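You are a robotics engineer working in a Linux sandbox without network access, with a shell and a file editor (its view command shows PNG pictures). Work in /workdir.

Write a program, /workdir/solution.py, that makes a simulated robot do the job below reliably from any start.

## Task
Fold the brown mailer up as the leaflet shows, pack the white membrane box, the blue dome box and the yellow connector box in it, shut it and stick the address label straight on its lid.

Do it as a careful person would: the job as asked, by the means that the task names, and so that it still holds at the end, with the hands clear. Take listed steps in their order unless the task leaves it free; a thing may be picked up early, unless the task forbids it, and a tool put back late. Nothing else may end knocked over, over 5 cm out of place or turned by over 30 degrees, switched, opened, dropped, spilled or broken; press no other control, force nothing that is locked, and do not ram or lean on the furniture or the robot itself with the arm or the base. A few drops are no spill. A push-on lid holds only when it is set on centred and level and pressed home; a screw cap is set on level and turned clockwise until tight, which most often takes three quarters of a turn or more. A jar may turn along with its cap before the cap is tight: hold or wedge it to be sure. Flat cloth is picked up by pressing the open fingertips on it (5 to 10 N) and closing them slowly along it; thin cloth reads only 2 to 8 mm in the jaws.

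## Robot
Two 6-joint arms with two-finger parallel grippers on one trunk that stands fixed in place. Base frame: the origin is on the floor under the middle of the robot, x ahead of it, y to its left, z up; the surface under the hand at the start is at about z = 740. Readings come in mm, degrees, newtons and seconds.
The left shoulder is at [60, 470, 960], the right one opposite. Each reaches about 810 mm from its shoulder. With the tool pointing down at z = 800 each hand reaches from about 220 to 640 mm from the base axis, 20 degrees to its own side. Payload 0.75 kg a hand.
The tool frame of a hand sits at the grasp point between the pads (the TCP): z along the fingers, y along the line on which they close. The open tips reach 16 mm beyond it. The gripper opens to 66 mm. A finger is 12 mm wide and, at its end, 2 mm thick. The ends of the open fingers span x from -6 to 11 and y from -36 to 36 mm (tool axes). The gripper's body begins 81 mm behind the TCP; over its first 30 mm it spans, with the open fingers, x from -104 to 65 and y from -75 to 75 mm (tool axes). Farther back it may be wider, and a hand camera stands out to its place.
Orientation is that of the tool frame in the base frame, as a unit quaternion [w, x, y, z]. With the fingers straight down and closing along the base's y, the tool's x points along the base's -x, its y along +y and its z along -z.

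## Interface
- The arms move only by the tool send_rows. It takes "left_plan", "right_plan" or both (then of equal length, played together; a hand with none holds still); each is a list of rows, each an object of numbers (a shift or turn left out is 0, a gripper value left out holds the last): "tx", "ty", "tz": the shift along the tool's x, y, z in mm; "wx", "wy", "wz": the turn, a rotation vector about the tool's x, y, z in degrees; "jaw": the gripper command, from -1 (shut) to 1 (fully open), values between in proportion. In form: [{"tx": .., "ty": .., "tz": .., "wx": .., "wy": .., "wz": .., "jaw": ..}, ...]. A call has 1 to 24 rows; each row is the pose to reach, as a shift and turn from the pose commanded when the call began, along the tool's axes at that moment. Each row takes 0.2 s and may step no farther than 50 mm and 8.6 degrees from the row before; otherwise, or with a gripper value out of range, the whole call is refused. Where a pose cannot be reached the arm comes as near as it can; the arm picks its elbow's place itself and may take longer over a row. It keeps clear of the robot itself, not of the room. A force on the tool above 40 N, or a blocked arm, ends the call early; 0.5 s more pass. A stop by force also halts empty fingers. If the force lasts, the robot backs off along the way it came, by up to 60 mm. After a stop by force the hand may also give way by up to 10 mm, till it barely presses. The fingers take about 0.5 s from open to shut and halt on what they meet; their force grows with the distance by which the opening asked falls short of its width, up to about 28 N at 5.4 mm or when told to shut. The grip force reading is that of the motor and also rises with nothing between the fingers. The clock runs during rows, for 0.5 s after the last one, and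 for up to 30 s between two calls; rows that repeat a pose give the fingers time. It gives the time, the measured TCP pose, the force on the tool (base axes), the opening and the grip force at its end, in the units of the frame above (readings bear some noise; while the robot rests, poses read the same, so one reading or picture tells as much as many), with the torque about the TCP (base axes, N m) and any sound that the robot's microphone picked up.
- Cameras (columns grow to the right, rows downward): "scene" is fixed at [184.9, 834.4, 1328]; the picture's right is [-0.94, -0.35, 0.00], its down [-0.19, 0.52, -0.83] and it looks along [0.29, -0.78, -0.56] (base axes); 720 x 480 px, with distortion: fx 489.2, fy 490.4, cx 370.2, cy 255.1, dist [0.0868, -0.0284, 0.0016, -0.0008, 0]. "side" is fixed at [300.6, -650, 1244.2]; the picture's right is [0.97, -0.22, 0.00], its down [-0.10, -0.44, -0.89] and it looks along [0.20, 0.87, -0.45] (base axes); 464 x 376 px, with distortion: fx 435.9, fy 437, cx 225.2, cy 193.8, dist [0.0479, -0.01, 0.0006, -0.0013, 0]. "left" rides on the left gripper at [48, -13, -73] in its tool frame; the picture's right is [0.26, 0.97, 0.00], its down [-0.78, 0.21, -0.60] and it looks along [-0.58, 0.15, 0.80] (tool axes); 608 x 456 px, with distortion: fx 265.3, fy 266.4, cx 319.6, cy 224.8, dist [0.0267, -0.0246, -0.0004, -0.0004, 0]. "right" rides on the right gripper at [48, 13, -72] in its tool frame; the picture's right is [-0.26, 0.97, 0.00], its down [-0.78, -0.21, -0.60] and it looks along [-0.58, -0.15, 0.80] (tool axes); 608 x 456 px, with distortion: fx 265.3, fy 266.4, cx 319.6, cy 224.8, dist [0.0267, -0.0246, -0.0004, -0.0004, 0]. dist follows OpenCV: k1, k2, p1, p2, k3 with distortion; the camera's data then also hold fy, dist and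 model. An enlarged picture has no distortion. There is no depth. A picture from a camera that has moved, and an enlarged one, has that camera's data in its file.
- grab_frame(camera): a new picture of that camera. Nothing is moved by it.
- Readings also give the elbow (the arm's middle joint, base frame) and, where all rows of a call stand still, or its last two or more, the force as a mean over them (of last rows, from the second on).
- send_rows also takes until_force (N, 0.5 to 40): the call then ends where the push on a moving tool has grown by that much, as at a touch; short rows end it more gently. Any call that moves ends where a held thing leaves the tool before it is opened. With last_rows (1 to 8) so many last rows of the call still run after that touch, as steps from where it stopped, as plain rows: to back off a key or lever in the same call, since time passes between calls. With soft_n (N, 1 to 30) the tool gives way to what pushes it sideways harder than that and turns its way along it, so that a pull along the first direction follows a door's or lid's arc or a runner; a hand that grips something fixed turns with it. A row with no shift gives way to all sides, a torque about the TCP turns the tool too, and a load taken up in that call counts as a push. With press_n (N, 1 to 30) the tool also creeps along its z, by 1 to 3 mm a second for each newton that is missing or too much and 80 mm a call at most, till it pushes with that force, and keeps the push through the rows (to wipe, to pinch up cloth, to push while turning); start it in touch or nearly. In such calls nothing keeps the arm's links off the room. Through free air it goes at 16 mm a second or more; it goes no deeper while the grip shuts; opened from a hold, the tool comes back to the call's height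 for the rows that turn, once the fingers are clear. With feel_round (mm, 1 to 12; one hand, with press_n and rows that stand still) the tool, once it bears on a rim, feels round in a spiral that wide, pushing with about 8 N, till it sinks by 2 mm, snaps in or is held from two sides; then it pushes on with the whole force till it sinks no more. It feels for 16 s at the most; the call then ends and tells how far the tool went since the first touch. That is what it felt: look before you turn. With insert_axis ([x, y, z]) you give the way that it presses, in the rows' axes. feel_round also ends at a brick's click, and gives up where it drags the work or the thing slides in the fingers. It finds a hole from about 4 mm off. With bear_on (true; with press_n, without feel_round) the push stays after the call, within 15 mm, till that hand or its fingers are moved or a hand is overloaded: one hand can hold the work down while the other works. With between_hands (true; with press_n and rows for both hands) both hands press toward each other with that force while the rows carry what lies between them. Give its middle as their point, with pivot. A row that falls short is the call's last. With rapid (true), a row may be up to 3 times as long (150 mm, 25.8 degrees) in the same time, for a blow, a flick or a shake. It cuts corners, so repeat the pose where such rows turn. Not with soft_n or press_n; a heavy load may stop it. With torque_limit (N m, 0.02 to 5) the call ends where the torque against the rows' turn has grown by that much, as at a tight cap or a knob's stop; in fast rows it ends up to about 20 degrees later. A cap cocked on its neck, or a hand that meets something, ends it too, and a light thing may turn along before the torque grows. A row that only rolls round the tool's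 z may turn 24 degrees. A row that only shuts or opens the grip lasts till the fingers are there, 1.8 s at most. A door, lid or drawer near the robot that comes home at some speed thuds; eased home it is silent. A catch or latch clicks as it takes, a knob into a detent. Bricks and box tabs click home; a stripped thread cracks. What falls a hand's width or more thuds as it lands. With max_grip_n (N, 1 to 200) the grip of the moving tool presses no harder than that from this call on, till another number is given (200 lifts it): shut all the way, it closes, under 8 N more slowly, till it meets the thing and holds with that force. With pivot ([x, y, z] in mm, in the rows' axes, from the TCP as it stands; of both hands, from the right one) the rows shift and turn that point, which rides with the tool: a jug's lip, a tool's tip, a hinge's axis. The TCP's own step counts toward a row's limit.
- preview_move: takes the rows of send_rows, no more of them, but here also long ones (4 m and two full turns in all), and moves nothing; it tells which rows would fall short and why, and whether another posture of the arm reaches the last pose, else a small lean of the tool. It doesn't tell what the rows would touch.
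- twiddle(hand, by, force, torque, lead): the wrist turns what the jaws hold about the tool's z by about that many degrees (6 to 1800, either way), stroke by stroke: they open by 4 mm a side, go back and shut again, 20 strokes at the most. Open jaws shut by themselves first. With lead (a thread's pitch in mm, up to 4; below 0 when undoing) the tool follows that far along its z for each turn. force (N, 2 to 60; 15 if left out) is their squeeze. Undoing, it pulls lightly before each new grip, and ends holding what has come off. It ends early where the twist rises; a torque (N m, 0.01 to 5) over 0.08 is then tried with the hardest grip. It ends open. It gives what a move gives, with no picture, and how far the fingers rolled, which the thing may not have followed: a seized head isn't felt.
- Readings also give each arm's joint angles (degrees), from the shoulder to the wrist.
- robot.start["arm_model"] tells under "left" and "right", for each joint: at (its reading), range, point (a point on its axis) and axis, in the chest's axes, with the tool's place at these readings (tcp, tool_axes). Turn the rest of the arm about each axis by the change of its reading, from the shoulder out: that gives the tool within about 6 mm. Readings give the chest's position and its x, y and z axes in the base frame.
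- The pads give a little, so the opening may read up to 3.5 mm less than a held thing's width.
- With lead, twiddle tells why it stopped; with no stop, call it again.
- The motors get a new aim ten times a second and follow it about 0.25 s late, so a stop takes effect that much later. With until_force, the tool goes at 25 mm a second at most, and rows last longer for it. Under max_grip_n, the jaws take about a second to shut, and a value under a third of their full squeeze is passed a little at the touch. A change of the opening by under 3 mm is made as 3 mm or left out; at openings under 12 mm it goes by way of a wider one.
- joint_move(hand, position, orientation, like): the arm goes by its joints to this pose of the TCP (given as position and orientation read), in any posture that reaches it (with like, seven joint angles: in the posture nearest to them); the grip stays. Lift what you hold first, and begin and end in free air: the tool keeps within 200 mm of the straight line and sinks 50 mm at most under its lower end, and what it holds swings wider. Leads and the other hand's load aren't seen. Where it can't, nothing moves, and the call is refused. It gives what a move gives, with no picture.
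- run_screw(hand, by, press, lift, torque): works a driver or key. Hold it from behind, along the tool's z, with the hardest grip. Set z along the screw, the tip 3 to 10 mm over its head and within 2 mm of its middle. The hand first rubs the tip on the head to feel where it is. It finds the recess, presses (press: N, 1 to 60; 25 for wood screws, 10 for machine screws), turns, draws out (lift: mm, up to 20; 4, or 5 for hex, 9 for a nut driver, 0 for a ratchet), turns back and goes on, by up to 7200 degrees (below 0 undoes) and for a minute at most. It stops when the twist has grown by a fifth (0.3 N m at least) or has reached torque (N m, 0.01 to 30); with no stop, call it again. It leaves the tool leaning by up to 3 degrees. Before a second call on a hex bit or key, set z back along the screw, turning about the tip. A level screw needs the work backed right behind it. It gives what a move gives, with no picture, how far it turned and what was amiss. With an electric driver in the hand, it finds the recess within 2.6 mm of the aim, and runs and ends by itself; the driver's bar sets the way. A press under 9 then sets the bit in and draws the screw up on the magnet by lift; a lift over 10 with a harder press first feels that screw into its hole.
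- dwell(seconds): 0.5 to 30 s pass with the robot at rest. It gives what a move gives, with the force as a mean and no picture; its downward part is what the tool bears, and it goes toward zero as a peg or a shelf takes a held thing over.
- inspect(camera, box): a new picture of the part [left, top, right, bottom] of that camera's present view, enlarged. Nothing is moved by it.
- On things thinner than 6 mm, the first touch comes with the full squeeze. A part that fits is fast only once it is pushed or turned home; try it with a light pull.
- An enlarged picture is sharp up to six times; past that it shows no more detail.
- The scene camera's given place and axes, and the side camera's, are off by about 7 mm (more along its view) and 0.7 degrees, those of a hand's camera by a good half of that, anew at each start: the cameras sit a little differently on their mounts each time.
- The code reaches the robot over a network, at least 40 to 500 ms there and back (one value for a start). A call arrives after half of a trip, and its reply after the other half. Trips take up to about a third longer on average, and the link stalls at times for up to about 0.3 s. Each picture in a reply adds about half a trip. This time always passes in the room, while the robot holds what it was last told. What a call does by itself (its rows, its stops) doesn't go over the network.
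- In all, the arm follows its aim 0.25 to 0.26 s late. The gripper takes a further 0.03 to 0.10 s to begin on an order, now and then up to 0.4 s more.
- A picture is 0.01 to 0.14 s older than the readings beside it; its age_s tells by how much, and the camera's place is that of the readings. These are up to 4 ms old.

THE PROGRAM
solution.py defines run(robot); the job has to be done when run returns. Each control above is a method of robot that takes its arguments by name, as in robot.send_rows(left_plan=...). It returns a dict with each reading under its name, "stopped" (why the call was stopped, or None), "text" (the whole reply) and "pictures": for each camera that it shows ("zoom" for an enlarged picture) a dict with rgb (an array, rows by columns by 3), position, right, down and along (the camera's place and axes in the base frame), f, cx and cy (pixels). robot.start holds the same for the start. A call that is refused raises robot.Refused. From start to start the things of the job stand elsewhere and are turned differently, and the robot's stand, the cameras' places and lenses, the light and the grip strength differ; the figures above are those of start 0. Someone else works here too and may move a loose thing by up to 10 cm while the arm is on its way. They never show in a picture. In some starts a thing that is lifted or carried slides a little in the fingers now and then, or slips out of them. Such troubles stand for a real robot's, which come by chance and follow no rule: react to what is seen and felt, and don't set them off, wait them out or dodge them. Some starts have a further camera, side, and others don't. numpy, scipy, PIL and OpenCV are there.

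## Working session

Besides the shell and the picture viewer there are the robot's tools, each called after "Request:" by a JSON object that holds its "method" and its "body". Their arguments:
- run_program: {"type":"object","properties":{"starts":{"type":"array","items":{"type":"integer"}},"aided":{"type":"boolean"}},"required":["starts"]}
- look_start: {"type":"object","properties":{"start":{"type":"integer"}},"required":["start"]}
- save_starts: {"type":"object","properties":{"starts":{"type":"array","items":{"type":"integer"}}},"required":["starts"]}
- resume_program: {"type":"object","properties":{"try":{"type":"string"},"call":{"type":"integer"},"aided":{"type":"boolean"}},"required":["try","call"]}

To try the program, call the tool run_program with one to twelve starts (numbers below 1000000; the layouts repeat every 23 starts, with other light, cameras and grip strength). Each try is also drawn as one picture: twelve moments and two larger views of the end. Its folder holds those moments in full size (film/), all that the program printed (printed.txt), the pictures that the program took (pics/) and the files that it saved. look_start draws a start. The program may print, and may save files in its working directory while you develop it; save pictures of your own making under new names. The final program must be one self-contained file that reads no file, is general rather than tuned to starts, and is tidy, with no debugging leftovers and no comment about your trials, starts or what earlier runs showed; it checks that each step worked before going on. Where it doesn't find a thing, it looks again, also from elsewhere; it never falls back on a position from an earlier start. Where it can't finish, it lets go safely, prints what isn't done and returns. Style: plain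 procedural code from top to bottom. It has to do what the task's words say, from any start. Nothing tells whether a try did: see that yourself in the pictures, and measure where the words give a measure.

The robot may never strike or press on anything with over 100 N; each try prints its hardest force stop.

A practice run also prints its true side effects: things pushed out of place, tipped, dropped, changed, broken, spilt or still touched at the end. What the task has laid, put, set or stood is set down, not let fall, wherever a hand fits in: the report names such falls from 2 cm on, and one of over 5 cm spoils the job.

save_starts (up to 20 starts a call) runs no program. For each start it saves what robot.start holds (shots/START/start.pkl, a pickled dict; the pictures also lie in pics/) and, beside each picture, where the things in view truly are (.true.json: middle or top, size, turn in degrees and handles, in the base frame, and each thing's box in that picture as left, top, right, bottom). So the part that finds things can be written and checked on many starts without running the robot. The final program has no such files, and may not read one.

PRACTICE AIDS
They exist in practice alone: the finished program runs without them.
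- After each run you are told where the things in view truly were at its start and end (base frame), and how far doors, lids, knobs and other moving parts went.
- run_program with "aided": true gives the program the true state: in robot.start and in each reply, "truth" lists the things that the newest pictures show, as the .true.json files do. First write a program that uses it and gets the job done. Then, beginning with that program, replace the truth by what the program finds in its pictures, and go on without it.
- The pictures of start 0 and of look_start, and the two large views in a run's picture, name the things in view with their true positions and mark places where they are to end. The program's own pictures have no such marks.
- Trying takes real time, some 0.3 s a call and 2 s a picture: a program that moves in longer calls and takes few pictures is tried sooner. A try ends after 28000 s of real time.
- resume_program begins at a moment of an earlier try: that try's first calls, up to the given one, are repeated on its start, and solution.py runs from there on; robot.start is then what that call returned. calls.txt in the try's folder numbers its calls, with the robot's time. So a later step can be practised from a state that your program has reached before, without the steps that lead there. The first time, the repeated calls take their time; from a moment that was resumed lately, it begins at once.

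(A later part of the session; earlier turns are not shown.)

```bash
cd /workdir; cat src/2_sight.py
```

```text
# ---------------------------------------------------------------- the things

def mirrored(outline):
    return [(-x, y) for x, y in outline[::-1]]


def mailer_panels():
    """Each panel's parent, a point on its crease, the crease's axis and its outline in the flat blank."""
    middle = {
        'base': (None, 0, [(93.2, -48.5), (93.2, 48.5)]),
        'front': ('base', -48.5, [(2, -86.5), (8, -90), (11, -97.5), (89.8, -97.5), (89.8, -48.5)]),
        'back': ('base', 48.5, [(89.8, 48.5), (89.8, 97.5)]),
        'lid': ('back', 97.5, [(82, 97.5), (82, 191)]),
        'tuck': ('lid', 191, [(77, 191), (77, 211), (76, 217), (72, 225), (64, 231), (57, 232.6)])}
    sides = {
        'front ear': ('front', 89.8, [(89.8, -95.5), (108.5, -94.5), (133.5, -79.5), (133.5, -55.5),
                                      (130, -51), (89.8, -51)]),
        'back ear': ('back', 89.8, [(89.8, 51), (130, 51), (133.5, 55.5), (133.5, 78.5), (108.5, 94), (89.8, 95)]),
        'wing': ('lid', 82, [(82, 100), (88, 101), (94, 104), (103, 112), (113, 126), (121, 139.5),
                             (121, 169.5), (82, 183.5)]),
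        'outer': ('base', 93.2, [(93.2, -49.7), (142.2, -49.7), (142.2, 49.7), (93.2, 49.7)]),
        'top': ('outer', 142.2, [(142.2, -45.7), (149, -45.7), (149, 45.7), (142.2, 45.7)]),
        'inner': ('top', 149, [(149, -45.7), (195, -42.7), (195, -10), (198, -8), (198, 8), (195, 10),
                               (195, 42.7), (149, 45.7)])}
    panels = {name: (parent, (0, y, 1.5), (np.sign(y), 0), half + mirrored(half))
              for name, (parent, y, half) in middle.items()}
    for (name, (parent, x, outline)), h in itertools.product(sides.items(), HANDS):
        panels[f'{h} {name}'] = (parent if parent in middle else f'{h} {parent}', (SIDE[h] * x, 0, 1.5),
                                 (0, -SIDE[h]), outline if h == RIGHT else mirrored(outline))
    return panels


def shape(panels, thickness, colour, gap):
    """A model: its panels, and points along their rims with the way out and the panel's number."""
    rim = []
    for number, (_, _, _, outline) in enumerate(panels.values()):
        for a, b in zip(np.array(outline, float), np.roll(outline, -1, 0)):
            n = max(round(norm(b - a) / gap), 1)
            dx, dy = unit(b - a)
            rim += [(*(a + (b - a) * (k + .5) / n), 0, dy, -dx, 0, number) for k in range(n)]
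    rim = np.array(rim)
    return dict(panels=panels, thickness=thickness, colour=colour,
                rim=rim[:, :3], out=rim[:, 3:6], part=rim[:, 6].astype(int))


def block(length, width, height, colour):
    half = [(length / 2, -width / 2), (length / 2, width / 2)]
    return dict(shape({'base': (None, None, None, half + mirrored(half))}, height, colour, 2.5),
                length=length, width=width)


MAILER, LABEL = 'mailer', 'label'
BLUE, YELLOW, WHITE = BOXES = ('blue box', 'yellow box', 'white box')
SHAPES = {MAILER: shape(mailer_panels(), 3, 'brown', 5), LABEL: block(76, 44, .3, 'white'),
          BLUE: block(62, 36, 16, 'blue'), YELLOW: block(56, 30, 16, 'yellow'), WHITE: block(100, 56, 16, 'white')}


def frames(angles, name=MAILER):
    """The frame of each panel with the creases folded by these angles."""
    found = {}
    for panel, (parent, point, axis, _) in SHAPES[name]['panels'].items():
        found[panel] = np.eye(4)
        if parent:
            R = rot(*np.multiply(axis, angles.get(panel, 0)))
            found[panel] = found[parent] @ pose(point - R @ point, R)
    return found


# ---------------------------------------------------------------- sight

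def corners(*sides):
    return np.array(list(itertools.product(*sides)), float)


FINGER = np.r_[corners((-4, 13), (-3, 5), (20,)), corners((-22, 31), (-1, 30), (-45, -72))]
GRIPPER = [corners((-30, 30), (-80, 80), (-72, -100)), corners((-120, -35), (-28, 28), (-90, -140)),
           corners((-42, 35), (-35, 35), (-96, -235))]
PLAY = .7  # pixels by which the play in the joints shifts a view
CELL = 4  # of the map of the table
MAP = np.stack(np.meshgrid(np.arange(120, 780, CELL), np.arange(-520, 600, CELL)), -1).astype(float)


def eye(view):
    """The pose of the camera that took a view."""
    h = view['hand']
    return forward(h, view['joints'] + S['offset'][h]) @ S['camera'][h] @ nudged(S['mount'][h])


def nudged(x):
    return pose(x[:3], rot(*x[3:6]))


def pixels(view, points):
    """Where points, given in the camera's frame, show in a view."""
    depth = np.maximum(points[..., 2:], 1)
    return np.clip(points[..., :2] / depth * view['focus'] + view['centre'], -9999, 9999)


def sample(image, at, outside=0):
    at = at.astype(np.float32)
    return cv2.remap(image, at[..., 0], at[..., 1], cv2.INTER_LINEAR, borderValue=outside).reshape(at.shape[:-1])


def cover(view, solids):
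    """The pixels that convex solids cover, given by their corners in the camera's frame."""
    mask = np.zeros(view['log'].shape[:2], np.float32)
    for points in solids:
        near = points[:, 2] < 8
        if near.all():
            continue
        a, b = points[near][:, None], points[~near][None]
        cuts = a + (b - a) * (8 - a[..., 2:]) / (b - a)[..., 2:]
        shown = pixels(view, np.r_[points[~near], cuts.reshape(-1, 3)])
        cv2.fillConvexPoly(mask, cv2.convexHull(np.int32(shown * 16)), 1, shift=4)
    return mask


def stated(shot):
    """The pose that a picture gives for its camera."""
    return pose(shot['position'], Rotation.from_matrix(np.c_[shot['right'], shot['down'], shot['along']]).as_matrix())


def snap(h):
    """A view from a hand's camera, with the pixels that the robot itself hides."""
    shot = S['robot'].grab_frame(camera=h)['pictures'][h]
    focus, centre = (shot['f'], shot.get('fy', shot['f'])), (shot['cx'], shot['cy'])
    K = np.array([[focus[0], 0, centre[0]], [0, focus[1], centre[1]], [0, 0, 1]])
    rgb = cv2.undistort(np.float32(shot['rgb']), K, np.array(shot.get('dist', np.zeros(5)), float))
    view = dict(hand=h, joints=inverse(h, stated(shot) @ inv(S['camera'][h]), joints(h)),
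                focus=focus, centre=centre, log=np.log(cv2.GaussianBlur(rgb, (0, 0), .7) + 10))
    solids = []
    for g in HANDS:
        upper, fore, tcp = (inv(eye(view)) @ T for T in links(g, joints(g) + S['offset'][g]))
        solids += [apply(tcp, (FINGER + (0, opening(g) / 2, 0)) * (1, s, 1)) for s in (-1, 1)]
        if g == LEFT and g in S['taken']:
            solids.append(apply(tcp, corners((-50, 58), (-opening(g) / 2, opening(g) / 2), (3, 22))))
        if g != h:
            solids += [apply(tcp, part) for part in GRIPPER + [corners((20, 72), (-28, 28), (-66, -100))]]
            solids += [apply(fore, corners((-40, 340), (-40, 40), (-30, 30))),
                       apply(upper, corners((-40, 90), (-45, 45), (-130, 330)))]
    view['hidden'] = cover(view, solids)
    view['hidden'][:4] = view['hidden'][-4:] = view['hidden'][:, :4] = view['hidden'][:, -4:] = 1
    return view


def tint(view, colour):
    """For each pixel, above 0 where it has the colour and about -1 on the bare table."""
    if colour not in view:
        r, g, b = np.moveaxis(view['log'] - S['grey'][view['hand']], -1, 0)
        warm, green, light = r - b, g - (r + b) / 2, (r + g + b) / 3
        if colour == 'brown':
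            score = np.minimum(warm, .75) / .3 - 1 - 12 * np.maximum(green - .16, 0)
        elif colour == 'yellow':
            score = np.minimum(green / .15, warm / .42) - 1
        elif colour == 'blue':
            score = np.minimum(b - g, g - r) / .11 - 1
        elif colour == 'white':
            score = light / .2 - 1 - 10 * np.maximum(np.hypot(warm - .1, 2 * green) - .2, 0)
            score = cv2.morphologyEx(score, cv2.MORPH_CLOSE, np.ones((5, 5)))  # closes the print
        else:
            grey = np.maximum(np.hypot(warm, 2 * green) / .18, abs(light) / .4)
            mat = np.maximum(np.hypot(warm + .42, 2 * green - .52) / .25, abs(light + .2) / .4)
            score = 1 - np.minimum(grey, mat)
        view[colour] = np.clip(score, -1.2, 1.5).astype(np.float32)
    return view[colour]


def chart(views, image_of, z):
    """A map of the level z: the mean of what the views show there, and 0 where none does."""
    total, count = 0, 0
    for view in views:
        at = pixels(view, apply(inv(eye(view)), np.dstack([MAP, np.full(MAP.shape[:2], z)])))
        seen = sample(view['hidden'], at, 1) == 0
        total, count = total + seen * sample(image_of(view), at), count + seen
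    return np.float32(total / np.maximum(count, 1))


def balance(view):
    """Learn how the bare table looks in a camera."""
    shades = np.dstack([chart([view], lambda v: v['log'][..., k].copy(), TABLE) for k in range(3)])
    shades = shades[(abs(MAP - (450, 0)) < (160, 420)).all(-1)]
    shades = shades[(shades.min(1) > 3.9) & (np.ptp(shades, axis=1) < .33)]
    if len(shades) < 200:
        raise Trouble('the table is not in view')
    S['grey'][view['hand']] = np.median(shades, 0)


def around(T, radius):
    return norm(MAP - T[:2, 3], axis=-1) < radius


def search(views, name, z, cells, yaws):
    """The pose, of those given, at which a thing's outline best matches the views, and how well (up to 1)."""
    model = SHAPES[name]
    image = chart(views, lambda view: np.clip(2 * tint(view, model['colour']), -1, 1), z + model['thickness'])
    outlines = [np.array(panel[3], float) for panel in model['panels'].values()]
    size = int(max(norm(o, axis=1).max() for o in outlines) / CELL) + 4
    best = (None, -99)
    for yaw in yaws:
        inside = np.zeros((2 * size + 1,) * 2, np.float32)
        for outline in outlines:
            cv2.fillPoly(inside, [np.int32((outline @ rot(z=yaw)[:2, :2].T / CELL + size) * 16)], 1, shift=4)
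        ring = cv2.dilate(inside, np.ones((5, 5))) - inside
        score = cv2.filter2D(image, -1, inside / inside.sum() - ring / ring.sum(), borderType=cv2.BORDER_CONSTANT)
        _, top, _, (i, j) = cv2.minMaxLoc(np.where(cells, score / 2, -9))
        if top > best[1]:
            best = (flat(*MAP[j, i], yaw, z), top)
    return best


def match(view, name, T, angles, leeway):
    """Pair the points of a thing's silhouette with the nearest edges of its colour in a view.

    Gives the points, their panels, the edges' pixels and normals, and how many points were in view.
    """
    model = SHAPES[name]
    placed = inv(eye(view)) @ T @ np.array(list(frames(angles, name).values()))
    mask = cover(view, [apply(F, [(x, y, z) for x, y in panel[3] for z in (0, model['thickness'])])
                        for F, panel in zip(placed, model['panels'].values())])
    F, points = placed[model['part']], model['rim'].copy()
    to_eye = inv(placed)[model['part'], :3, 3] - points
    points[:, 2] = model['thickness'] * ((to_eye[:, 2] > 0) != ((to_eye * model['out']).sum(1) > 0))
    there = np.einsum('nij,nj->ni', F[:, :3, :3], points) + F[:, :3, 3]
    at = pixels(view, there)
    along = pixels(view, there + np.einsum('nij,nj->ni', F[:, :3, :3], np.cross((0, 0, .1), model['out']))) - at
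    normal = along[:, ::-1] * (-1, 1) * np.sign(to_eye[:, 2:]) / (norm(along, axis=1, keepdims=True) + 1e-9)
    probes = at[:, None] + np.array([-3, 2, 4])[:, None] * normal[:, None]
    shown = (there[:, 2] > 20) & ~sample(view['hidden'], probes, 1).any(1) & (sample(mask, probes)[:, 1:] < .5).all(1)
    if name == WHITE:  # its sides are as grey as the table
        shown &= points[:, 2] > 0
    steps = np.arange(-leeway - 2, leeway + 2.1, .5)
    rays = at[:, None] + steps[:, None] * normal[:, None]
    shade = np.where(sample(view['hidden'], rays, 1) > 0, np.nan, sample(tint(view, model['colour']), rays))
    drop = np.nan_to_num((shade[:, :-6] - shade[:, 6:]) * (shade[:, :-6] > -.3) * (shade[:, 6:] < .3))
    steps = steps[3:-3]
    peak = (np.minimum(drop, 1.2) + .1 * drop - .5 * abs(steps) / leeway).argmax(1)
    drop *= abs(steps - steps[peak][:, None]) < 4
    weight = np.maximum(drop - .6 * drop.max(1, keepdims=True), 0)
    edge = at + normal * (weight @ steps / (weight.sum(1) + 1e-9))[:, None]
    good = shown & (drop.max(1) > .7)
    return points[good], model['part'][good], edge[good], normal[good], shown.sum()


def misses(view, pairs, placed, shift=0):
    """By how many pixels paired points miss their edges, with the panels in these frames."""
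    points, part, edge, normal, _ = pairs
    F = (inv(eye(view)) @ placed)[part]
    at = pixels(view, np.einsum('nij,nj->ni', F[:, :3, :3], points) + F[:, :3, 3])
    return ((at + shift - edge) * normal).sum(1) + S['bloom'][view['hand']]


def improve(miss_of, x, spread, scale):
    """A robust Gauss-Newton step on numbers expected within their spread of 0, and the doubt left in each."""
    miss = miss_of(x)
    J = np.array([miss_of(x + d) - miss for d in np.diag(spread) / 1000]).T * 1000
    change = np.zeros(len(x))
    for _ in range(6):
        weight = 1 / (scale ** 2 + (miss + J @ change) ** 2)
        doubt = inv(J.T * weight @ J + np.eye(len(x)))
        change = -doubt @ (J.T * weight @ miss + x / spread)
    return x + change * spread, np.sqrt(np.diag(doubt)) * spread


def fit(views, name, T, angles, spread, loose, leeways=(24, 16, 10, 6, 4, 3)):
    """Refine a thing's pose, and the angles of its loose creases, from its silhouette in the views."""
    spread = np.r_[spread, list(loose.values()), [PLAY] * 2 * len(views)]
    x = np.zeros(len(spread))

    def state(x):
        return T @ nudged(x), {**angles, **{n: angles.get(n, 0) + d for n, d in zip(loose, x[6:])}}

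    def miss_of(x):
        there, folded = state(x)
        placed = there @ np.array(list(frames(folded, name).values()))
        shifts = x[6 + len(loose):].reshape(-1, 2)
        return np.concatenate([misses(view, p, placed, shift) for view, p, shift in zip(views, pairs, shifts)])

    for leeway in leeways:
        pairs = [match(view, name, *state(x), leeway) for view in views]
        x, doubt = improve(miss_of, x, spread, leeway / 4)
    hits = (abs(miss_of(x)) < 2).sum()
    return dict(pose=state(x)[0], angles=state(x)[1], pairs=pairs, hits=hits,
                share=hits / (sum(p[4] for p in pairs) + 1), doubt=dict(zip([*'xyzuvw', *loose], doubt)))


# ---------------------------------------------------------------- calibration

PIVOT = pose((0, 37, 0))  # the middle of the flat blank


def vantage(h, target, bearing, distance, height):
    """A pose within reach from which a hand's camera looks at a point, past the fingers."""
    inward = unit((SHOULDER[h] - target) * (1, 1, 0))
    bearing += heading(inward)
    level = pose(R=rot(z=bearing) @ rot(x=180))
    aim = (level @ S['camera'][h])[:3, :3] @ (0, -sin(12), cos(12))
    for pull in range(0, 500, 20):
        place = distance * toward(bearing) + pull * inward + (0, 0, height)
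        axis = np.cross(aim, -unit(place))
        R = rot(*unit(axis) * np.degrees(np.arcsin(norm(axis)))) @ level[:3, :3]
        T = pose(target + place - R @ S['camera'][h][:3, 3], R)
        if norm(reach(h, T)) < 560:
            break
    return T


def overhead(h, x=290, y=230, turn=0):
    return pose((x, -SIDE[h] * y, 1050), rot(z=SIDE[h] * turn) @ rot(y=180))


def survey(attempt=0):
    """Views of the whole table, from other places at each attempt."""
    views = []
    for x, y, turn in ((410, 380, 0), (430, 160, 45), (280, 230, 0)):
        for h in sorted(HANDS, key=lambda h: SIDE[h] * S['goal'][h][1, 3]):
            swing(h, overhead(h, x - 10 * attempt, y + 40 * attempt, turn + 12 * attempt), jaw=66)
        views += [snap(h) for h in HANDS]
    return views


def blank_in(view):
    """The flat blank as a single view shows it, free in all six ways."""
    T, _ = search([view], MAILER, TABLE, around(S[MAILER], 70), heading(S[MAILER][:, 0]) + np.arange(-18, 19, 6))
    return fit([view], MAILER, T, {}, (30, 30, 15, 4, 4, 8), {}, (30, 24, 16, 10, 6, 4, 3, 3))


def finger_ends(view, inset=0):
    """Where the near corners of the open fingers' ends should show in a view."""
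    h = view['hand']
    ends = corners((4.7 - inset,), (-33.3 - inset, 33.3 + inset), (-inset,))
    return pixels(view, apply(inv(S['camera'][h] @ nudged(S['mount'][h])), ends))


def finger_pixels(views):
    """Where those corners show in a hand's views: the fingers are all that is dark in every one."""
    found = []
    light = np.exp(np.percentile([view['log'][..., 1] for view in views], 70, axis=0)).astype(np.float32)
    for end, root in zip(finger_ends(views[0]), finger_ends(views[0], 4)):
        patch = end + np.stack(np.meshgrid(*[np.arange(-26, 26, .25)] * 2), -1)
        shade = sample(light, patch)
        dark = patch[shade < np.mean(np.percentile(shade, (3, 70)))]
        found.append(dark[np.argmax(dark @ (end - root))])
    return np.array(found)


def adjust(views):
    """Find the offsets of the joints and the cameras with which all views of the blank agree; tell whether they do."""
    def miss_of(x):
        for h, part in zip(HANDS, (x[:13], x[13:26])):
            S['offset'][h], S['mount'][h], S['bloom'][h] = np.split(part, (6, 12))
        S[MAILER] = start @ flat(*x[26:], 0)
        placed = np.array([S[MAILER]] * len(SHAPES[MAILER]['panels']))
        return np.concatenate([misses(view, pairs, placed) for view, pairs in seen] +
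                              [np.repeat(finger_ends(view) - ends, 40) for view, ends in fingers])

    fingers = [(own[0], finger_pixels(own)) for h in HANDS for own in [[v for v in views if v['hand'] == h]]]
    seen = [(view, found['pairs'][0]) for view, found in zip(views, map(blank_in, views))
            if found['share'] > .7 and found['hits'] > 40]
    if min(sum(view['hand'] == h for view, _ in seen) for h in HANDS) < 5:
        return False
    spread = np.r_[[1, .6, .6, 2, 2, 3, 3, 3, 5, .4, .4, .4, 1] * 2, 40, 40, 8]
    start, x = S[MAILER], np.zeros(len(spread))
    for scale in (30, 10, 3, 2, 2):
        x, _ = improve(miss_of, x, spread, scale)
    return np.mean(abs(miss_of(x)) < 3) > .9


def calibrate():
    """Find the blank and look at it from all sides with both hands."""
    for attempt in range(4):
        views = survey(attempt)
        for view in views[-2:]:
            balance(view)
        S[MAILER], score = search(views, MAILER, TABLE, True, range(0, 360, 6))
        if score < .3:
            continue
        for h in HANDS:
            for place in ((0, 200, 330), (70, 140, 205), (130, 20, 280), (0, 0, 230),
                          (-130, 20, 280), (-70, 140, 205), (0, 220, 200)):
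                swing(h, vantage(h, (S[MAILER] @ PIVOT)[:3, 3], *place))
                views.append(snap(h))
            swing(h, overhead(h))
        if adjust(views):
            return views
    raise Trouble('the views of the mailer do not agree')


# ---------------------------------------------------------------- keeping track

def level(T, z):
    return flat(*T[:2, 3], heading(T[:, 0]), z)


def locate(name, views, z, near=None):
    """Find a box or the label at a level; tell whether it is there."""
    cells = MAP[..., 1] < -60 if name == LABEL else ~around(S[LABEL], 100)
    T, score = search(views, name, z, cells if near is None else around(near, 130), range(-180, 0, 4))
    found = fit(views, name, T, {}, (10, 10, .5, .3, .3, 8), {}, (10, 6, 4, 3))
    if score < .4 or found['share'] < .4 or found['hits'] < 20:
        return False
    S[name] = level(found['pose'], z)
    return True


def find(name, z):
    if not any(locate(name, survey(attempt), z) for attempt in range(3)):
        raise Trouble(f'the {name} is nowhere to be seen')


def track(views, guesses):
    """Update the mailer's pose and creases from the views; each guess names creases that may stand otherwise."""
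    def attempt(T, guess, leeways=(24, 16, 10, 6, 4, 3)):
        found = fit(views, MAILER, T, {**S['angles'], **guess}, (20, 20, .5, .3, .3, 6), loose, leeways)
        return dict(found, score=found['share'] * (found['hits'] > 30) - .02 * bool(guess))

    def best(attempts):
        return max(attempts, key=lambda found: found['score'])

    loose = {name: 25 if any(name in guess for guess in guesses) else 5 for name in S['angles']}
    found = best(attempt(S[MAILER], guess) for guess in ({}, *guesses))
    if found['score'] < .65:
        shifts = corners((-70, 0, 70), (-70, 0, 70), (-12, 12))
        moved = best(attempt(S[MAILER] @ flat(*shift, 0), {}, (50, 40, 30, 20, 10, 5)) for shift in shifts)
        found = best(attempt(level(moved['pose'], TABLE), guess) for guess in ({}, *guesses))
    if found['score'] < .65:
        return False
    S[MAILER], S['angles'] = level(found['pose'], TABLE), found['angles']
    return True


def look(*guesses):
    """See where the mailer lies and how far its creases are folded."""
    if not track([snap(h) for h in HANDS], guesses):
        raise Trouble('the mailer is not where it should be')


def look_afresh():
    """Find the mailer from high above, however its creases may stand."""
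    guesses = [{name: angle} for name in S['angles'] for angle in (0, 45, 90)]
    for bearing in (0, 25, -25):
        for h in HANDS:
            swing(h, vantage(h, S[MAILER][:3, 3], SIDE[h] * (25 + bearing), 250, 380), jaw=66)
        views = [snap(h) for h in HANDS]
        if track(views, guesses) and track(views, guesses):
            return
    raise Trouble('the mailer is nowhere to be seen')
```

```bash
cd /workdir; sed -n 1,470p src/3_job.py
```

```text
# ---------------------------------------------------------------- small moves

X, Y, Z = np.eye(3)
SLACK = np.zeros(3)


def at(h, p, body, jaw, aside=0):
    """A hand's pose, given in the mailer's frame."""
    return S[MAILER] @ tool(h, p, body, jaw, aside)


def on(h, panel, angles, p, body, jaw=Z, aside=0):
    """A hand's pose, given from the middle of the card in the flat blank and folded along with a panel."""
    return S[MAILER] @ frames(angles)[panel] @ pose(1.5 * Z) @ tool(h, p, body, jaw, aside)


def spot(panel, angles, p):
    return apply(frames(angles)[panel], p + 1.5 * Z)


def force(x, y, z):
    return S[MAILER][:3, :3] @ (x, y, z)


def stay(h, rows=2, **how):
    step(h, [S['goal'][h]] * rows, **how)


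def rise(h, height, **how):
    move(h, up(S['goal'][h], height), **how)


def bear(h, T, newtons, jaw=0):
    """Come down on a spot and bear on it."""
    swing(h, up(T, 70), up(T, 8), jaw=jaw, grip=200)
    move(h, T, speed=20)
    step(h, [tip(h)], push=-newtons * Z)


def lift_off(h):
    step(h, [up(S['goal'][h], z) for z in (2, 8)], push=SLACK)
    rise(h, 62)


def leaning(p):
    """A pose of the left hand at p, leaning as little as its reach and the robot's trunk allow."""
    inward = unit((SHOULDER[LEFT] - p) * (1, 1, 0))
    poses = [tool(RIGHT, p, k * inward + (max(300 - p[0], 0) / 250, .15, 1), Y) for k in np.arange(0, .7, .05)]
    return next((T for T in poses if norm(reach(LEFT, T)) < 520), poses[-1])


def slide(start, end, newtons):
    """Bear on a thing and draw it over the table."""
    path = [leaning(p) for p in np.linspace(start, end, 5)]
    bear(LEFT, path[0], newtons)
    move(LEFT, *path, speed=90, push=3.3 * unit(end - start) - newtons * Z)
    lift_off(LEFT)


def pinch(h, what):
    stay(h, 3, jaw=0, grip=200)
    if opening(h) < 1:
        raise Trouble(f'the {h} hand missed the {what}')


# ---------------------------------------------------------------- clearing the table

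ROOM = flat(382, 175, 0)  # the middle of the room in which the blank is turned


def from_shoulder(p):
    return norm(p[..., :2] - SHOULDER[LEFT][:2], axis=-1)


def within_reach(p, margin=0):
    return (from_shoulder(p) < 572 - margin) & (p[..., 0] > 275 + margin)


def grasp(T):
    """The left hand's pose on a box."""
    return pose(T[:3, 3] + 4 * Z, rot(z=wrap(heading(T[:, 0]) + 45, 180) - 45) @ rot(y=180))


def holds(name):
    return abs(opening(LEFT) - SHAPES[name]['width']) < 5


def approach(name):
    """Bring the left hand over a box and see it from there."""
    for _ in range(4):
        before = S[name]
        p = before[:3, 3]
        swing(LEFT, up(grasp(before), 85) if within_reach(p) else vantage(LEFT, p, 0, 60 * (p[0] > 350), 260), jaw=66)
        if not locate(name, [snap(LEFT)], TABLE, before):
            rise(LEFT, 150)
            find(name, TABLE)
        elif norm((S[name] - before)[:, 3]) < 15:
            return
    raise Trouble(f'the {name} does not stay in its place')


def clearance(name):
    """For each cell of the map, how far it is from all but this box and the bare table."""
    return distance_from(~S['bare'] + sum(footprint(other) for other in (MAILER, *BOXES) if other != name))


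def footprint(name):
    mask = np.zeros(MAP.shape[:2], np.uint8)
    for F, panel in zip(frames(S['angles'], name).values(), SHAPES[name]['panels'].values()):
        outline = apply(S[name] @ F, [(x, y, 0) for x, y in panel[3]])[:, :2]
        cv2.fillPoly(mask, [np.int32((outline - MAP[0, 0]) / CELL * 16)], 1, shift=4)
    return mask


def distance_from(mask):
    return CELL * cv2.distanceTransform(np.uint8(mask == 0), cv2.DIST_L2, 5)


def fetch(name):
    """Slide a box that lies too far off into reach, by the shortest free way."""
    start = S[name][:3, 3] + 16 * Z
    gap = clearance(name) - SHAPES[name]['length'] / 2 - 5
    ends = MAP[within_reach(MAP, 25) & ~within_reach(MAP, 50)]
    ways = start[:2] + np.linspace(.2, 1, 9)[:, None] * (ends - start[:2])[:, None]
    cost = norm(ends - start[:2], axis=1) + 10 * np.maximum(5 - sample(gap, (ways - MAP[0, 0]) / CELL, -99), 0).mean(1)
    slide(start, np.r_[ends[cost.argmin()], start[2]], 8)


def pick(name):
    for _ in range(5):
        approach(name)
        if not within_reach(S[name][:, 3]):
            fetch(name)
            S[name] = flat(*S['goal'][LEFT][:2, 3], heading(S[name][:, 0]))
            continue
        T, width = grasp(S[name]), SHAPES[name]['width']
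        swing(LEFT, up(T, 60), up(T, 25), jaw=width + 16, grip=15)
        move(LEFT, T, speed=50)
        stay(LEFT, 5, jaw=width - 12)
        if holds(name):
            S['taken'][LEFT] = T
            return
        stay(LEFT, jaw=width + 16)
        rise(LEFT, 85)
    raise Trouble(f'the {name} cannot be picked up')


def in_the_way(name):
    p = S[name][:3, 3]
    return footprint(name)[around(ROOM, 228)].any() or p[1] < ROOM[1, 3] + 100 or not within_reach(p, 7)


def park(name):
    """Put a box down at the side, within reach and clear of the folding."""
    pick(name)
    size = np.ones((SHAPES[name]['width'] // CELL, SHAPES[name]['length'] // CELL))
    gap = cv2.erode(np.minimum(clearance(name), distance_from(around(ROOM, 220))), size)
    cost = norm(MAP - (590, 400), axis=-1) + 50 * np.maximum(24 - gap, 0)
    cells = within_reach(MAP, 25) & (MAP[..., 1] < 490)
    place = flat(*MAP[cells][cost[cells].argmin()], 0)
    move(LEFT, up(S['goal'][LEFT], 28), up(grasp(place), 28), up(grasp(place), 8), up(grasp(place), .5), speed=150)
    arrived = holds(name)
    S['taken'].clear()
    stay(LEFT, jaw=SHAPES[name]['width'] + 16)
    rise(LEFT, 85, jaw=66)
    if not (arrived and locate(name, [snap(LEFT)], TABLE, place)):
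        find(name, TABLE)


def take_stock():
    """Find the things, and the bare table between them."""
    views = calibrate()
    for name, z in ((LABEL, FEEDER), *((name, TABLE) for name in BOXES)):
        if not locate(name, views, z):
            find(name, z)
    bare = cv2.medianBlur(chart(views, lambda view: tint(view, 'bare'), TABLE), 5) > -.2
    S['bare'] = bare | (distance_from(sum(footprint(name) for name in (MAILER, *BOXES))) < 24)


def watch():
    """Have the right hand's camera overlook the room."""
    swing(RIGHT, vantage(RIGHT, apply(ROOM, (25, 75, 0)), 20, 480, 330), jaw=66)


def clear_table():
    swing(RIGHT, overhead(RIGHT, 330, 400))
    for _ in range(8):
        names = list(filter(in_the_way, BOXES))
        if not names:
            return
        park(min(names, key=lambda name: from_shoulder(S[name][:, 3])))
    raise Trouble('the boxes are still in the way')


# ---------------------------------------------------------------- the flat blank

FEEDER = TABLE + 75
STATION = flat(345, 195, -90)
# A point on each edge panel's crease, the heading in which the panel lies from there, and its width.
EDGES = {'left inner': (-149, 20, 180, 46), 'right inner': (149, -20, 0, 46),
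         'front': (-30, -48.5, -90, 49), 'tuck': (-25, 191, 90, 41.6)}


def astride(edge, inset, height, tilt, width, lean=0):
    """A pose with the jaws across a crease, the inner finger so far inside it and the hand tilted inward."""
    x, y, outward, _ = edge
    s = -np.sign(lean) or np.sign(cos(heading(S[MAILER][:, 0]) + outward - 60))
    return S[MAILER] @ flat(x, y, outward, 0) @ tool(RIGHT, (-inset, 0, height + 5 * abs(lean)), (-sin(tilt), lean, cos(tilt)),
                                                    (s * cos(tilt), 0, s * sin(tilt)), -s * width / 2)


def middle_of(T):
    return (T @ PIVOT)[:3, 3]


def draw(goal):
    """Slide the blank until its middle lies at the goal."""
    for _ in range(5):
        middle = middle_of(S[MAILER])
        ahead = 70 * unit((SHOULDER[LEFT] - middle) * (1, 1, 0)) + 3 * Z
        swing(LEFT, up(leaning(middle + ahead), 120), jaw=66)
        look()
        middle = middle_of(S[MAILER])
        if norm(middle - goal) < 22:
            return
        slide(middle + ahead, goal + ahead, 14)
        S[MAILER] = pose(goal - middle) @ S[MAILER]
    raise Trouble('the blank does not follow the hand')


def prise(name, least=28):
    """Raise an edge panel off the table: one finger bears on the card inside the crease, the other squeezes its rim."""
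    edge = EDGES[name]
    wide = edge[3]
    inset = min(62 - wide, 14)
    home = middle_of(S[MAILER])
    S['angles'].setdefault(name, 0)

    def hand(height, tilt, width, slip=0):
        return astride(edge, inset + slip, height, tilt, width)

    for _ in range(9):
        swing(LEFT, hand(70, 0, 66), jaw=66, grip=12 if 'inner' in name else 17)
        look({name: 0}, {name: 20}, {name: 40})
        angle = S['angles'][name]
        if angle > least:
            return
        if norm(middle_of(S[MAILER]) - home) > 45:
            draw(home)
        if norm((hand(70, 0, 66) - S['goal'][LEFT])[:, 3]) > 25:
            continue
        tilt = -2.5 if angle < 5 else 0
        move(LEFT, hand(50, tilt, 66), hand(10, tilt, 66))
        step(LEFT, [hand(z, tilt, 66) for z in (7, 4, 3.5)])
        stay(LEFT, 1, push=-18 * Z)
        step(LEFT, [hand(3.5, tilt, 65), hand(3.5, tilt, 64)], jaw=wide - 4 - angle / 2)
        arc = [hand(3.5 + 2 * sin(t), t, inset * cos(t) + np.sqrt(wide ** 2 - (inset * sin(t)) ** 2) - angle / 5, t / 10)
               for t in (14, 28, 42)]
        move(LEFT, *arc, turn=42, push=force(*-2 * toward(edge[2])) - 25 * Z)
        width = min(opening(LEFT) + 4, 66)
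        step(LEFT, [hand(7, 38, width, 4), hand(9, 32, width, 4)], jaw=width, push=SLACK)
        move(LEFT, hand(16, 5, 66, 4), jaw=66, turn=40)
        move(LEFT, hand(70, 0, 66, 8))
    raise Trouble(f'the {name} panel does not come up')


def seize(name, edge, lean=0):
    """Close the left hand on a raised panel, which stands it up between the fingers."""
    for least in (28, 34, 37):
        if lean:
            look({name: 30})
        else:
            prise(name, least)
        swing(LEFT, astride(edge, 10, 70, -3, 64, lean), astride(edge, 10, 12, -3, 64, lean), jaw=64, grip=12)
        move(LEFT, astride(edge, 10, 3, 0, 64, lean), speed=25)
        stay(LEFT, push=-18 * Z)
        move(LEFT, astride(edge, 10, 3, 3, 40, lean), astride(edge, 10, 3, 3, 16, lean), jaw=16, speed=10)
        move(LEFT, astride(edge, 0, 6, 0, 0, lean), jaw=0, push=-2 * Z, speed=8, grip=200)
        if 1 < opening(LEFT) < 6 and norm((S['goal'][LEFT] - tip(LEFT))[:, 3]) < 12:
            S['angles'][name] = 88
            return
        stay(LEFT, jaw=64, push=SLACK)
        rise(LEFT, 70)
    raise Trouble(f'the {name} panel cannot be gripped')


def release(name):
    S['angles'][name] = 48
    move(LEFT, astride(EDGES[name], 6, 7, 0, 50), jaw=50, speed=20, push=SLACK)
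    move(LEFT, astride(EDGES[name], 14, 70, 0, 66), jaw=66)
    look({name: 38})


def lay_ready():
    """Turn the blank by its edge panels until its front faces the robot."""
    draw(apply(ROOM, (0, -20, 0)))
    watch()
    for _ in range(5):
        yaw = heading(S[MAILER][:, 0])
        if span(S[MAILER], STATION, 14, 7) < 1:
            return
        strokes = {name: np.clip(wrap(-90 - yaw), -5 - a, 132 - a) for name in EDGES
                   for a in [wrap(yaw + EDGES[name][2])] if 5 < a < 132}
        name = max(strokes, key=lambda name: abs(strokes[name]))
        seize(name, EDGES[name])
        turn = strokes[name] + wrap(yaw - heading(S[MAILER][:, 0]))
        start = S[MAILER] @ PIVOT
        end = pose(middle_of(STATION), rot(z=turn) @ start[:3, :3])
        move(LEFT, *[mix(start, end, f) @ inv(start) @ S['goal'][LEFT] for f in np.arange(1, 9) / 8], speed=120, push=SLACK)
        S[MAILER] = end @ inv(PIVOT)
        release(name)
    raise Trouble('the blank cannot be turned')


def raise_edges():
    for name in ('left inner', 'right inner'):
        if S['angles'].get(name, 0) < 35:
            prise(name, 32)
    if S['angles'].get('front', 0) < 38:
        seize('front', EDGES['front'])
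        S[MAILER] = flat(352, 210, -90)
        move(LEFT, astride(EDGES['front'], 0, 6, 0, 0), speed=100)
        release('front')


# ---------------------------------------------------------------- the long walls

def back_wall():
    """Lead the back wall over by the tuck flap and press it down so far that it springs back upright."""
    def lead(wall, lid=0, tuck=None):
        tuck = np.interp(wall, (0, 90, 150), (90, 8, -8)) if tuck is None else tuck
        return on(LEFT, 'tuck', {'back': wall, 'lid': lid, 'tuck': tuck}, (25, 195, 0), Y)

    def holder(*p):
        return at(RIGHT, p, (.4, -.31, 1), (-1, -.08, 0))

    def presser(wall, lid):
        return at(RIGHT, spot('lid', {'back': wall, 'lid': lid}, (25, 108, -3)), (.5, 0, 1), -X)

    seize('tuck', EDGES['tuck'])
    S[MAILER] = flat(350, 135, -90)
    move(LEFT, astride(EDGES['tuck'], 0, 6, 0, 0), speed=120)
    look()
    swing(RIGHT, holder(150, -25, 130))
    bear(RIGHT, holder(76, -26, 3), 18)
    for part in ((10, 25), (40, 55, 70), (85, 100), (110, 117)):
        move(LEFT, *map(lead, part), speed=70, push=force(0, -2 * sin(part[-1]), 2 * cos(part[-1]) - 2))
    play({LEFT: [lead(117)], RIGHT: [up(S['goal'][RIGHT], z) for z in (2, 8)]}, {}, {LEFT: -3 * Z, RIGHT: SLACK})
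    move(RIGHT, holder(140, -30, 50), holder(200, -25, 110))
    S[MAILER] = mix(S[MAILER], flat(418, 100, -90), .4)
    move(LEFT, lead(128), lead(135), speed=70)
    S[MAILER] = flat(418, 100, -90)
    S['angles'].update(back=138, lid=26, tuck=-20)
    move(LEFT, lead(135, 10, -10), lead(138, 26, -20), speed=70)
    look()

    swing(RIGHT, at(RIGHT, (150, 40, 130), (.42, 0, 1), -X))
    move(RIGHT, up(presser(138, 26), 60), up(presser(138, 26), 8))
    for wall, lid, newtons in ((141, 22, 12), (146, 17, 20), (150, 12, 21), (152, 10, 19), (152, 10, 16)):
        T = presser(wall, lid)
        if wall > 141:  # the ears, which meet the side flaps, yield slowly
            T[2, 3] = max(T[2, 3], tip(RIGHT)[2, 3] - 3.5)
        play({RIGHT: [mix(S['goal'][RIGHT], T, f) for f in (.3, .6, .8, 1, 1)], LEFT: [lead(wall, lid, 144 - wall - lid)]},
             {}, {RIGHT: force(0, -newtons / 10, -newtons), LEFT: SLACK})
    wait(2)
    S['angles'].update({'back': 135, 'lid': 0, 'tuck': 0, 'left back ear': -35, 'right back ear': -35})
    play({RIGHT: line(RIGHT, [presser(150, 0), presser(138, 0), up(presser(138, 0), 10)], 25),
          LEFT: line(LEFT, [lead(150, 0, -10), lead(140, 0, -8), lead(135, 0, -6)], 45)}, {}, {RIGHT: SLACK, LEFT: -Z})
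    move(RIGHT, up(presser(135, 0), 60), at(RIGHT, (200, 30, 130), (.42, 0, 1), -X))
    S['angles'].update(back=92, tuck=20)
    move(LEFT, lead(120), lead(108), lead(96), speed=100, push=SLACK)
    stay(LEFT, jaw=40)
    move(LEFT, back(lead(96), 60), at(LEFT, (120, -40, 240), (.1, -.1, 1), -Y))
    look({'back': 80, 'tuck': 30})
    if S['angles']['back'] < 78:
        raise Trouble('the back wall springs back')


def front_hold(h, height, tilt=-8):
    return astride((-55 if h == LEFT else 45, -48.5, -90, 49), 0, height, tilt, 0, .25 * SIDE[h])


def let_go(h):
    S['holder'] = None
    stay(h, 1, push=SLACK)
    step(h, [up(S['goal'][h], z) for z in (4, 8)], jaw=30)
    rise(h, 100)


def peer(h):
    swing(h, at(h, (210, -20, 150), (.8, 0, 1), -X), jaw=66)


def front_wall():
    """Stand the front wall up and hold the mailer down by it."""
    edge = (-55, -48.5, -90, 49)
    swing(LEFT, astride(edge, 10, 150, -3, 64, -.25), jaw=64)
    seize('front', edge, -.25)
    S[MAILER] = flat(364, 132, -90)
    move(LEFT, front_hold(LEFT, 6), speed=100)
    move(LEFT, front_hold(LEFT, 5), push=-15 * Z)
    S['holder'] = LEFT
    peer(RIGHT)
    look({'front': 80})


def change_hands():
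    """Pass the front wall to the right hand."""
    swing(RIGHT, front_hold(RIGHT, 150), jaw=66)
    look()
    move(RIGHT, front_hold(RIGHT, 70), jaw=40)
    move(RIGHT, front_hold(RIGHT, 6), speed=120)
    pinch(RIGHT, 'front wall')
    let_go(LEFT)
    move(LEFT, at(LEFT, (170, -60, 150), (.2, -.1, 1), Y))
    S[MAILER] = flat(380, 40, -79)
    move(RIGHT, front_hold(RIGHT, 6), speed=100)
    move(RIGHT, front_hold(RIGHT, 5), push=-15 * Z)
    S['holder'] = RIGHT
    peer(LEFT)
    look()


def steady_for(h):
    """Have the other hand hold the front wall while this one works on its side."""
    if not S['holder']:
        swing(RIGHT, at(RIGHT, (200, 30, 130), (.42, 0, 1), -X))
        front_wall()
    if S['holder'] == h:
        change_hands()


# ---------------------------------------------------------------- the sides

def fold_ear(h, wall):
    """Sweep an ear inward, with shut fingers, almost flat against its wall."""
    s, name = (1 if wall == 'back' else -1), f'{h} {wall} ear'
    start = int(np.clip(S['angles'].get(name, 0), -45, 40))

    def hand(p, k=0):
        if wall == 'front':
            return at(h, p, (.15, -.05 - .2 * k, 1), X)
        return at(h, p, (.82 + k * (.14 if h == LEFT else -.25), .05 - .44 * k, 1), toward(160 + 30 * min(k, 1)))

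    def folded(angle):
        return {wall: 84 + 2 * s, f'right {wall} ear': angle, name: angle}

    def behind(angle):
        p = spot(f'right {wall} ear', folded(angle), (122, s * (61 + np.clip(angle, 0, 100) / 10), -7))
        return hand(p, np.interp(angle, (0, 80, 110, 168), (0, 1, 1, 1.3)))

    def push(angle):
        return force(*1.3 * frames(folded(angle))[name][:3, 2])

    y = s * max(62 - 44 * sin(start), 76)
    move(h, hand((150, y, 80)), hand((135, y, 20)), behind(min(start, 0) - 8), jaw=0, speed=120)
    S['angles'][name] = 90
    move(h, *map(behind, range(start, 61, 20)), push=push(60), speed=60)
    move(h, *map(behind, (80, 100, 120, 149 + 19 * s)), push=push(130), speed=60)
    wait(2.5)
    move(h, behind(110), up(behind(95), 45), push=SLACK)


def fold_ears(h):
    steady_for(h)
    for wall, body, jaw in (('back', (.7, 0, 1), -X), ('front', (.25, -.1, 1), X)):
        name = f'{h} {wall} ear'
        for _ in range(4):
            before = S['angles'].get(name, 0)
            if before > 62:
```

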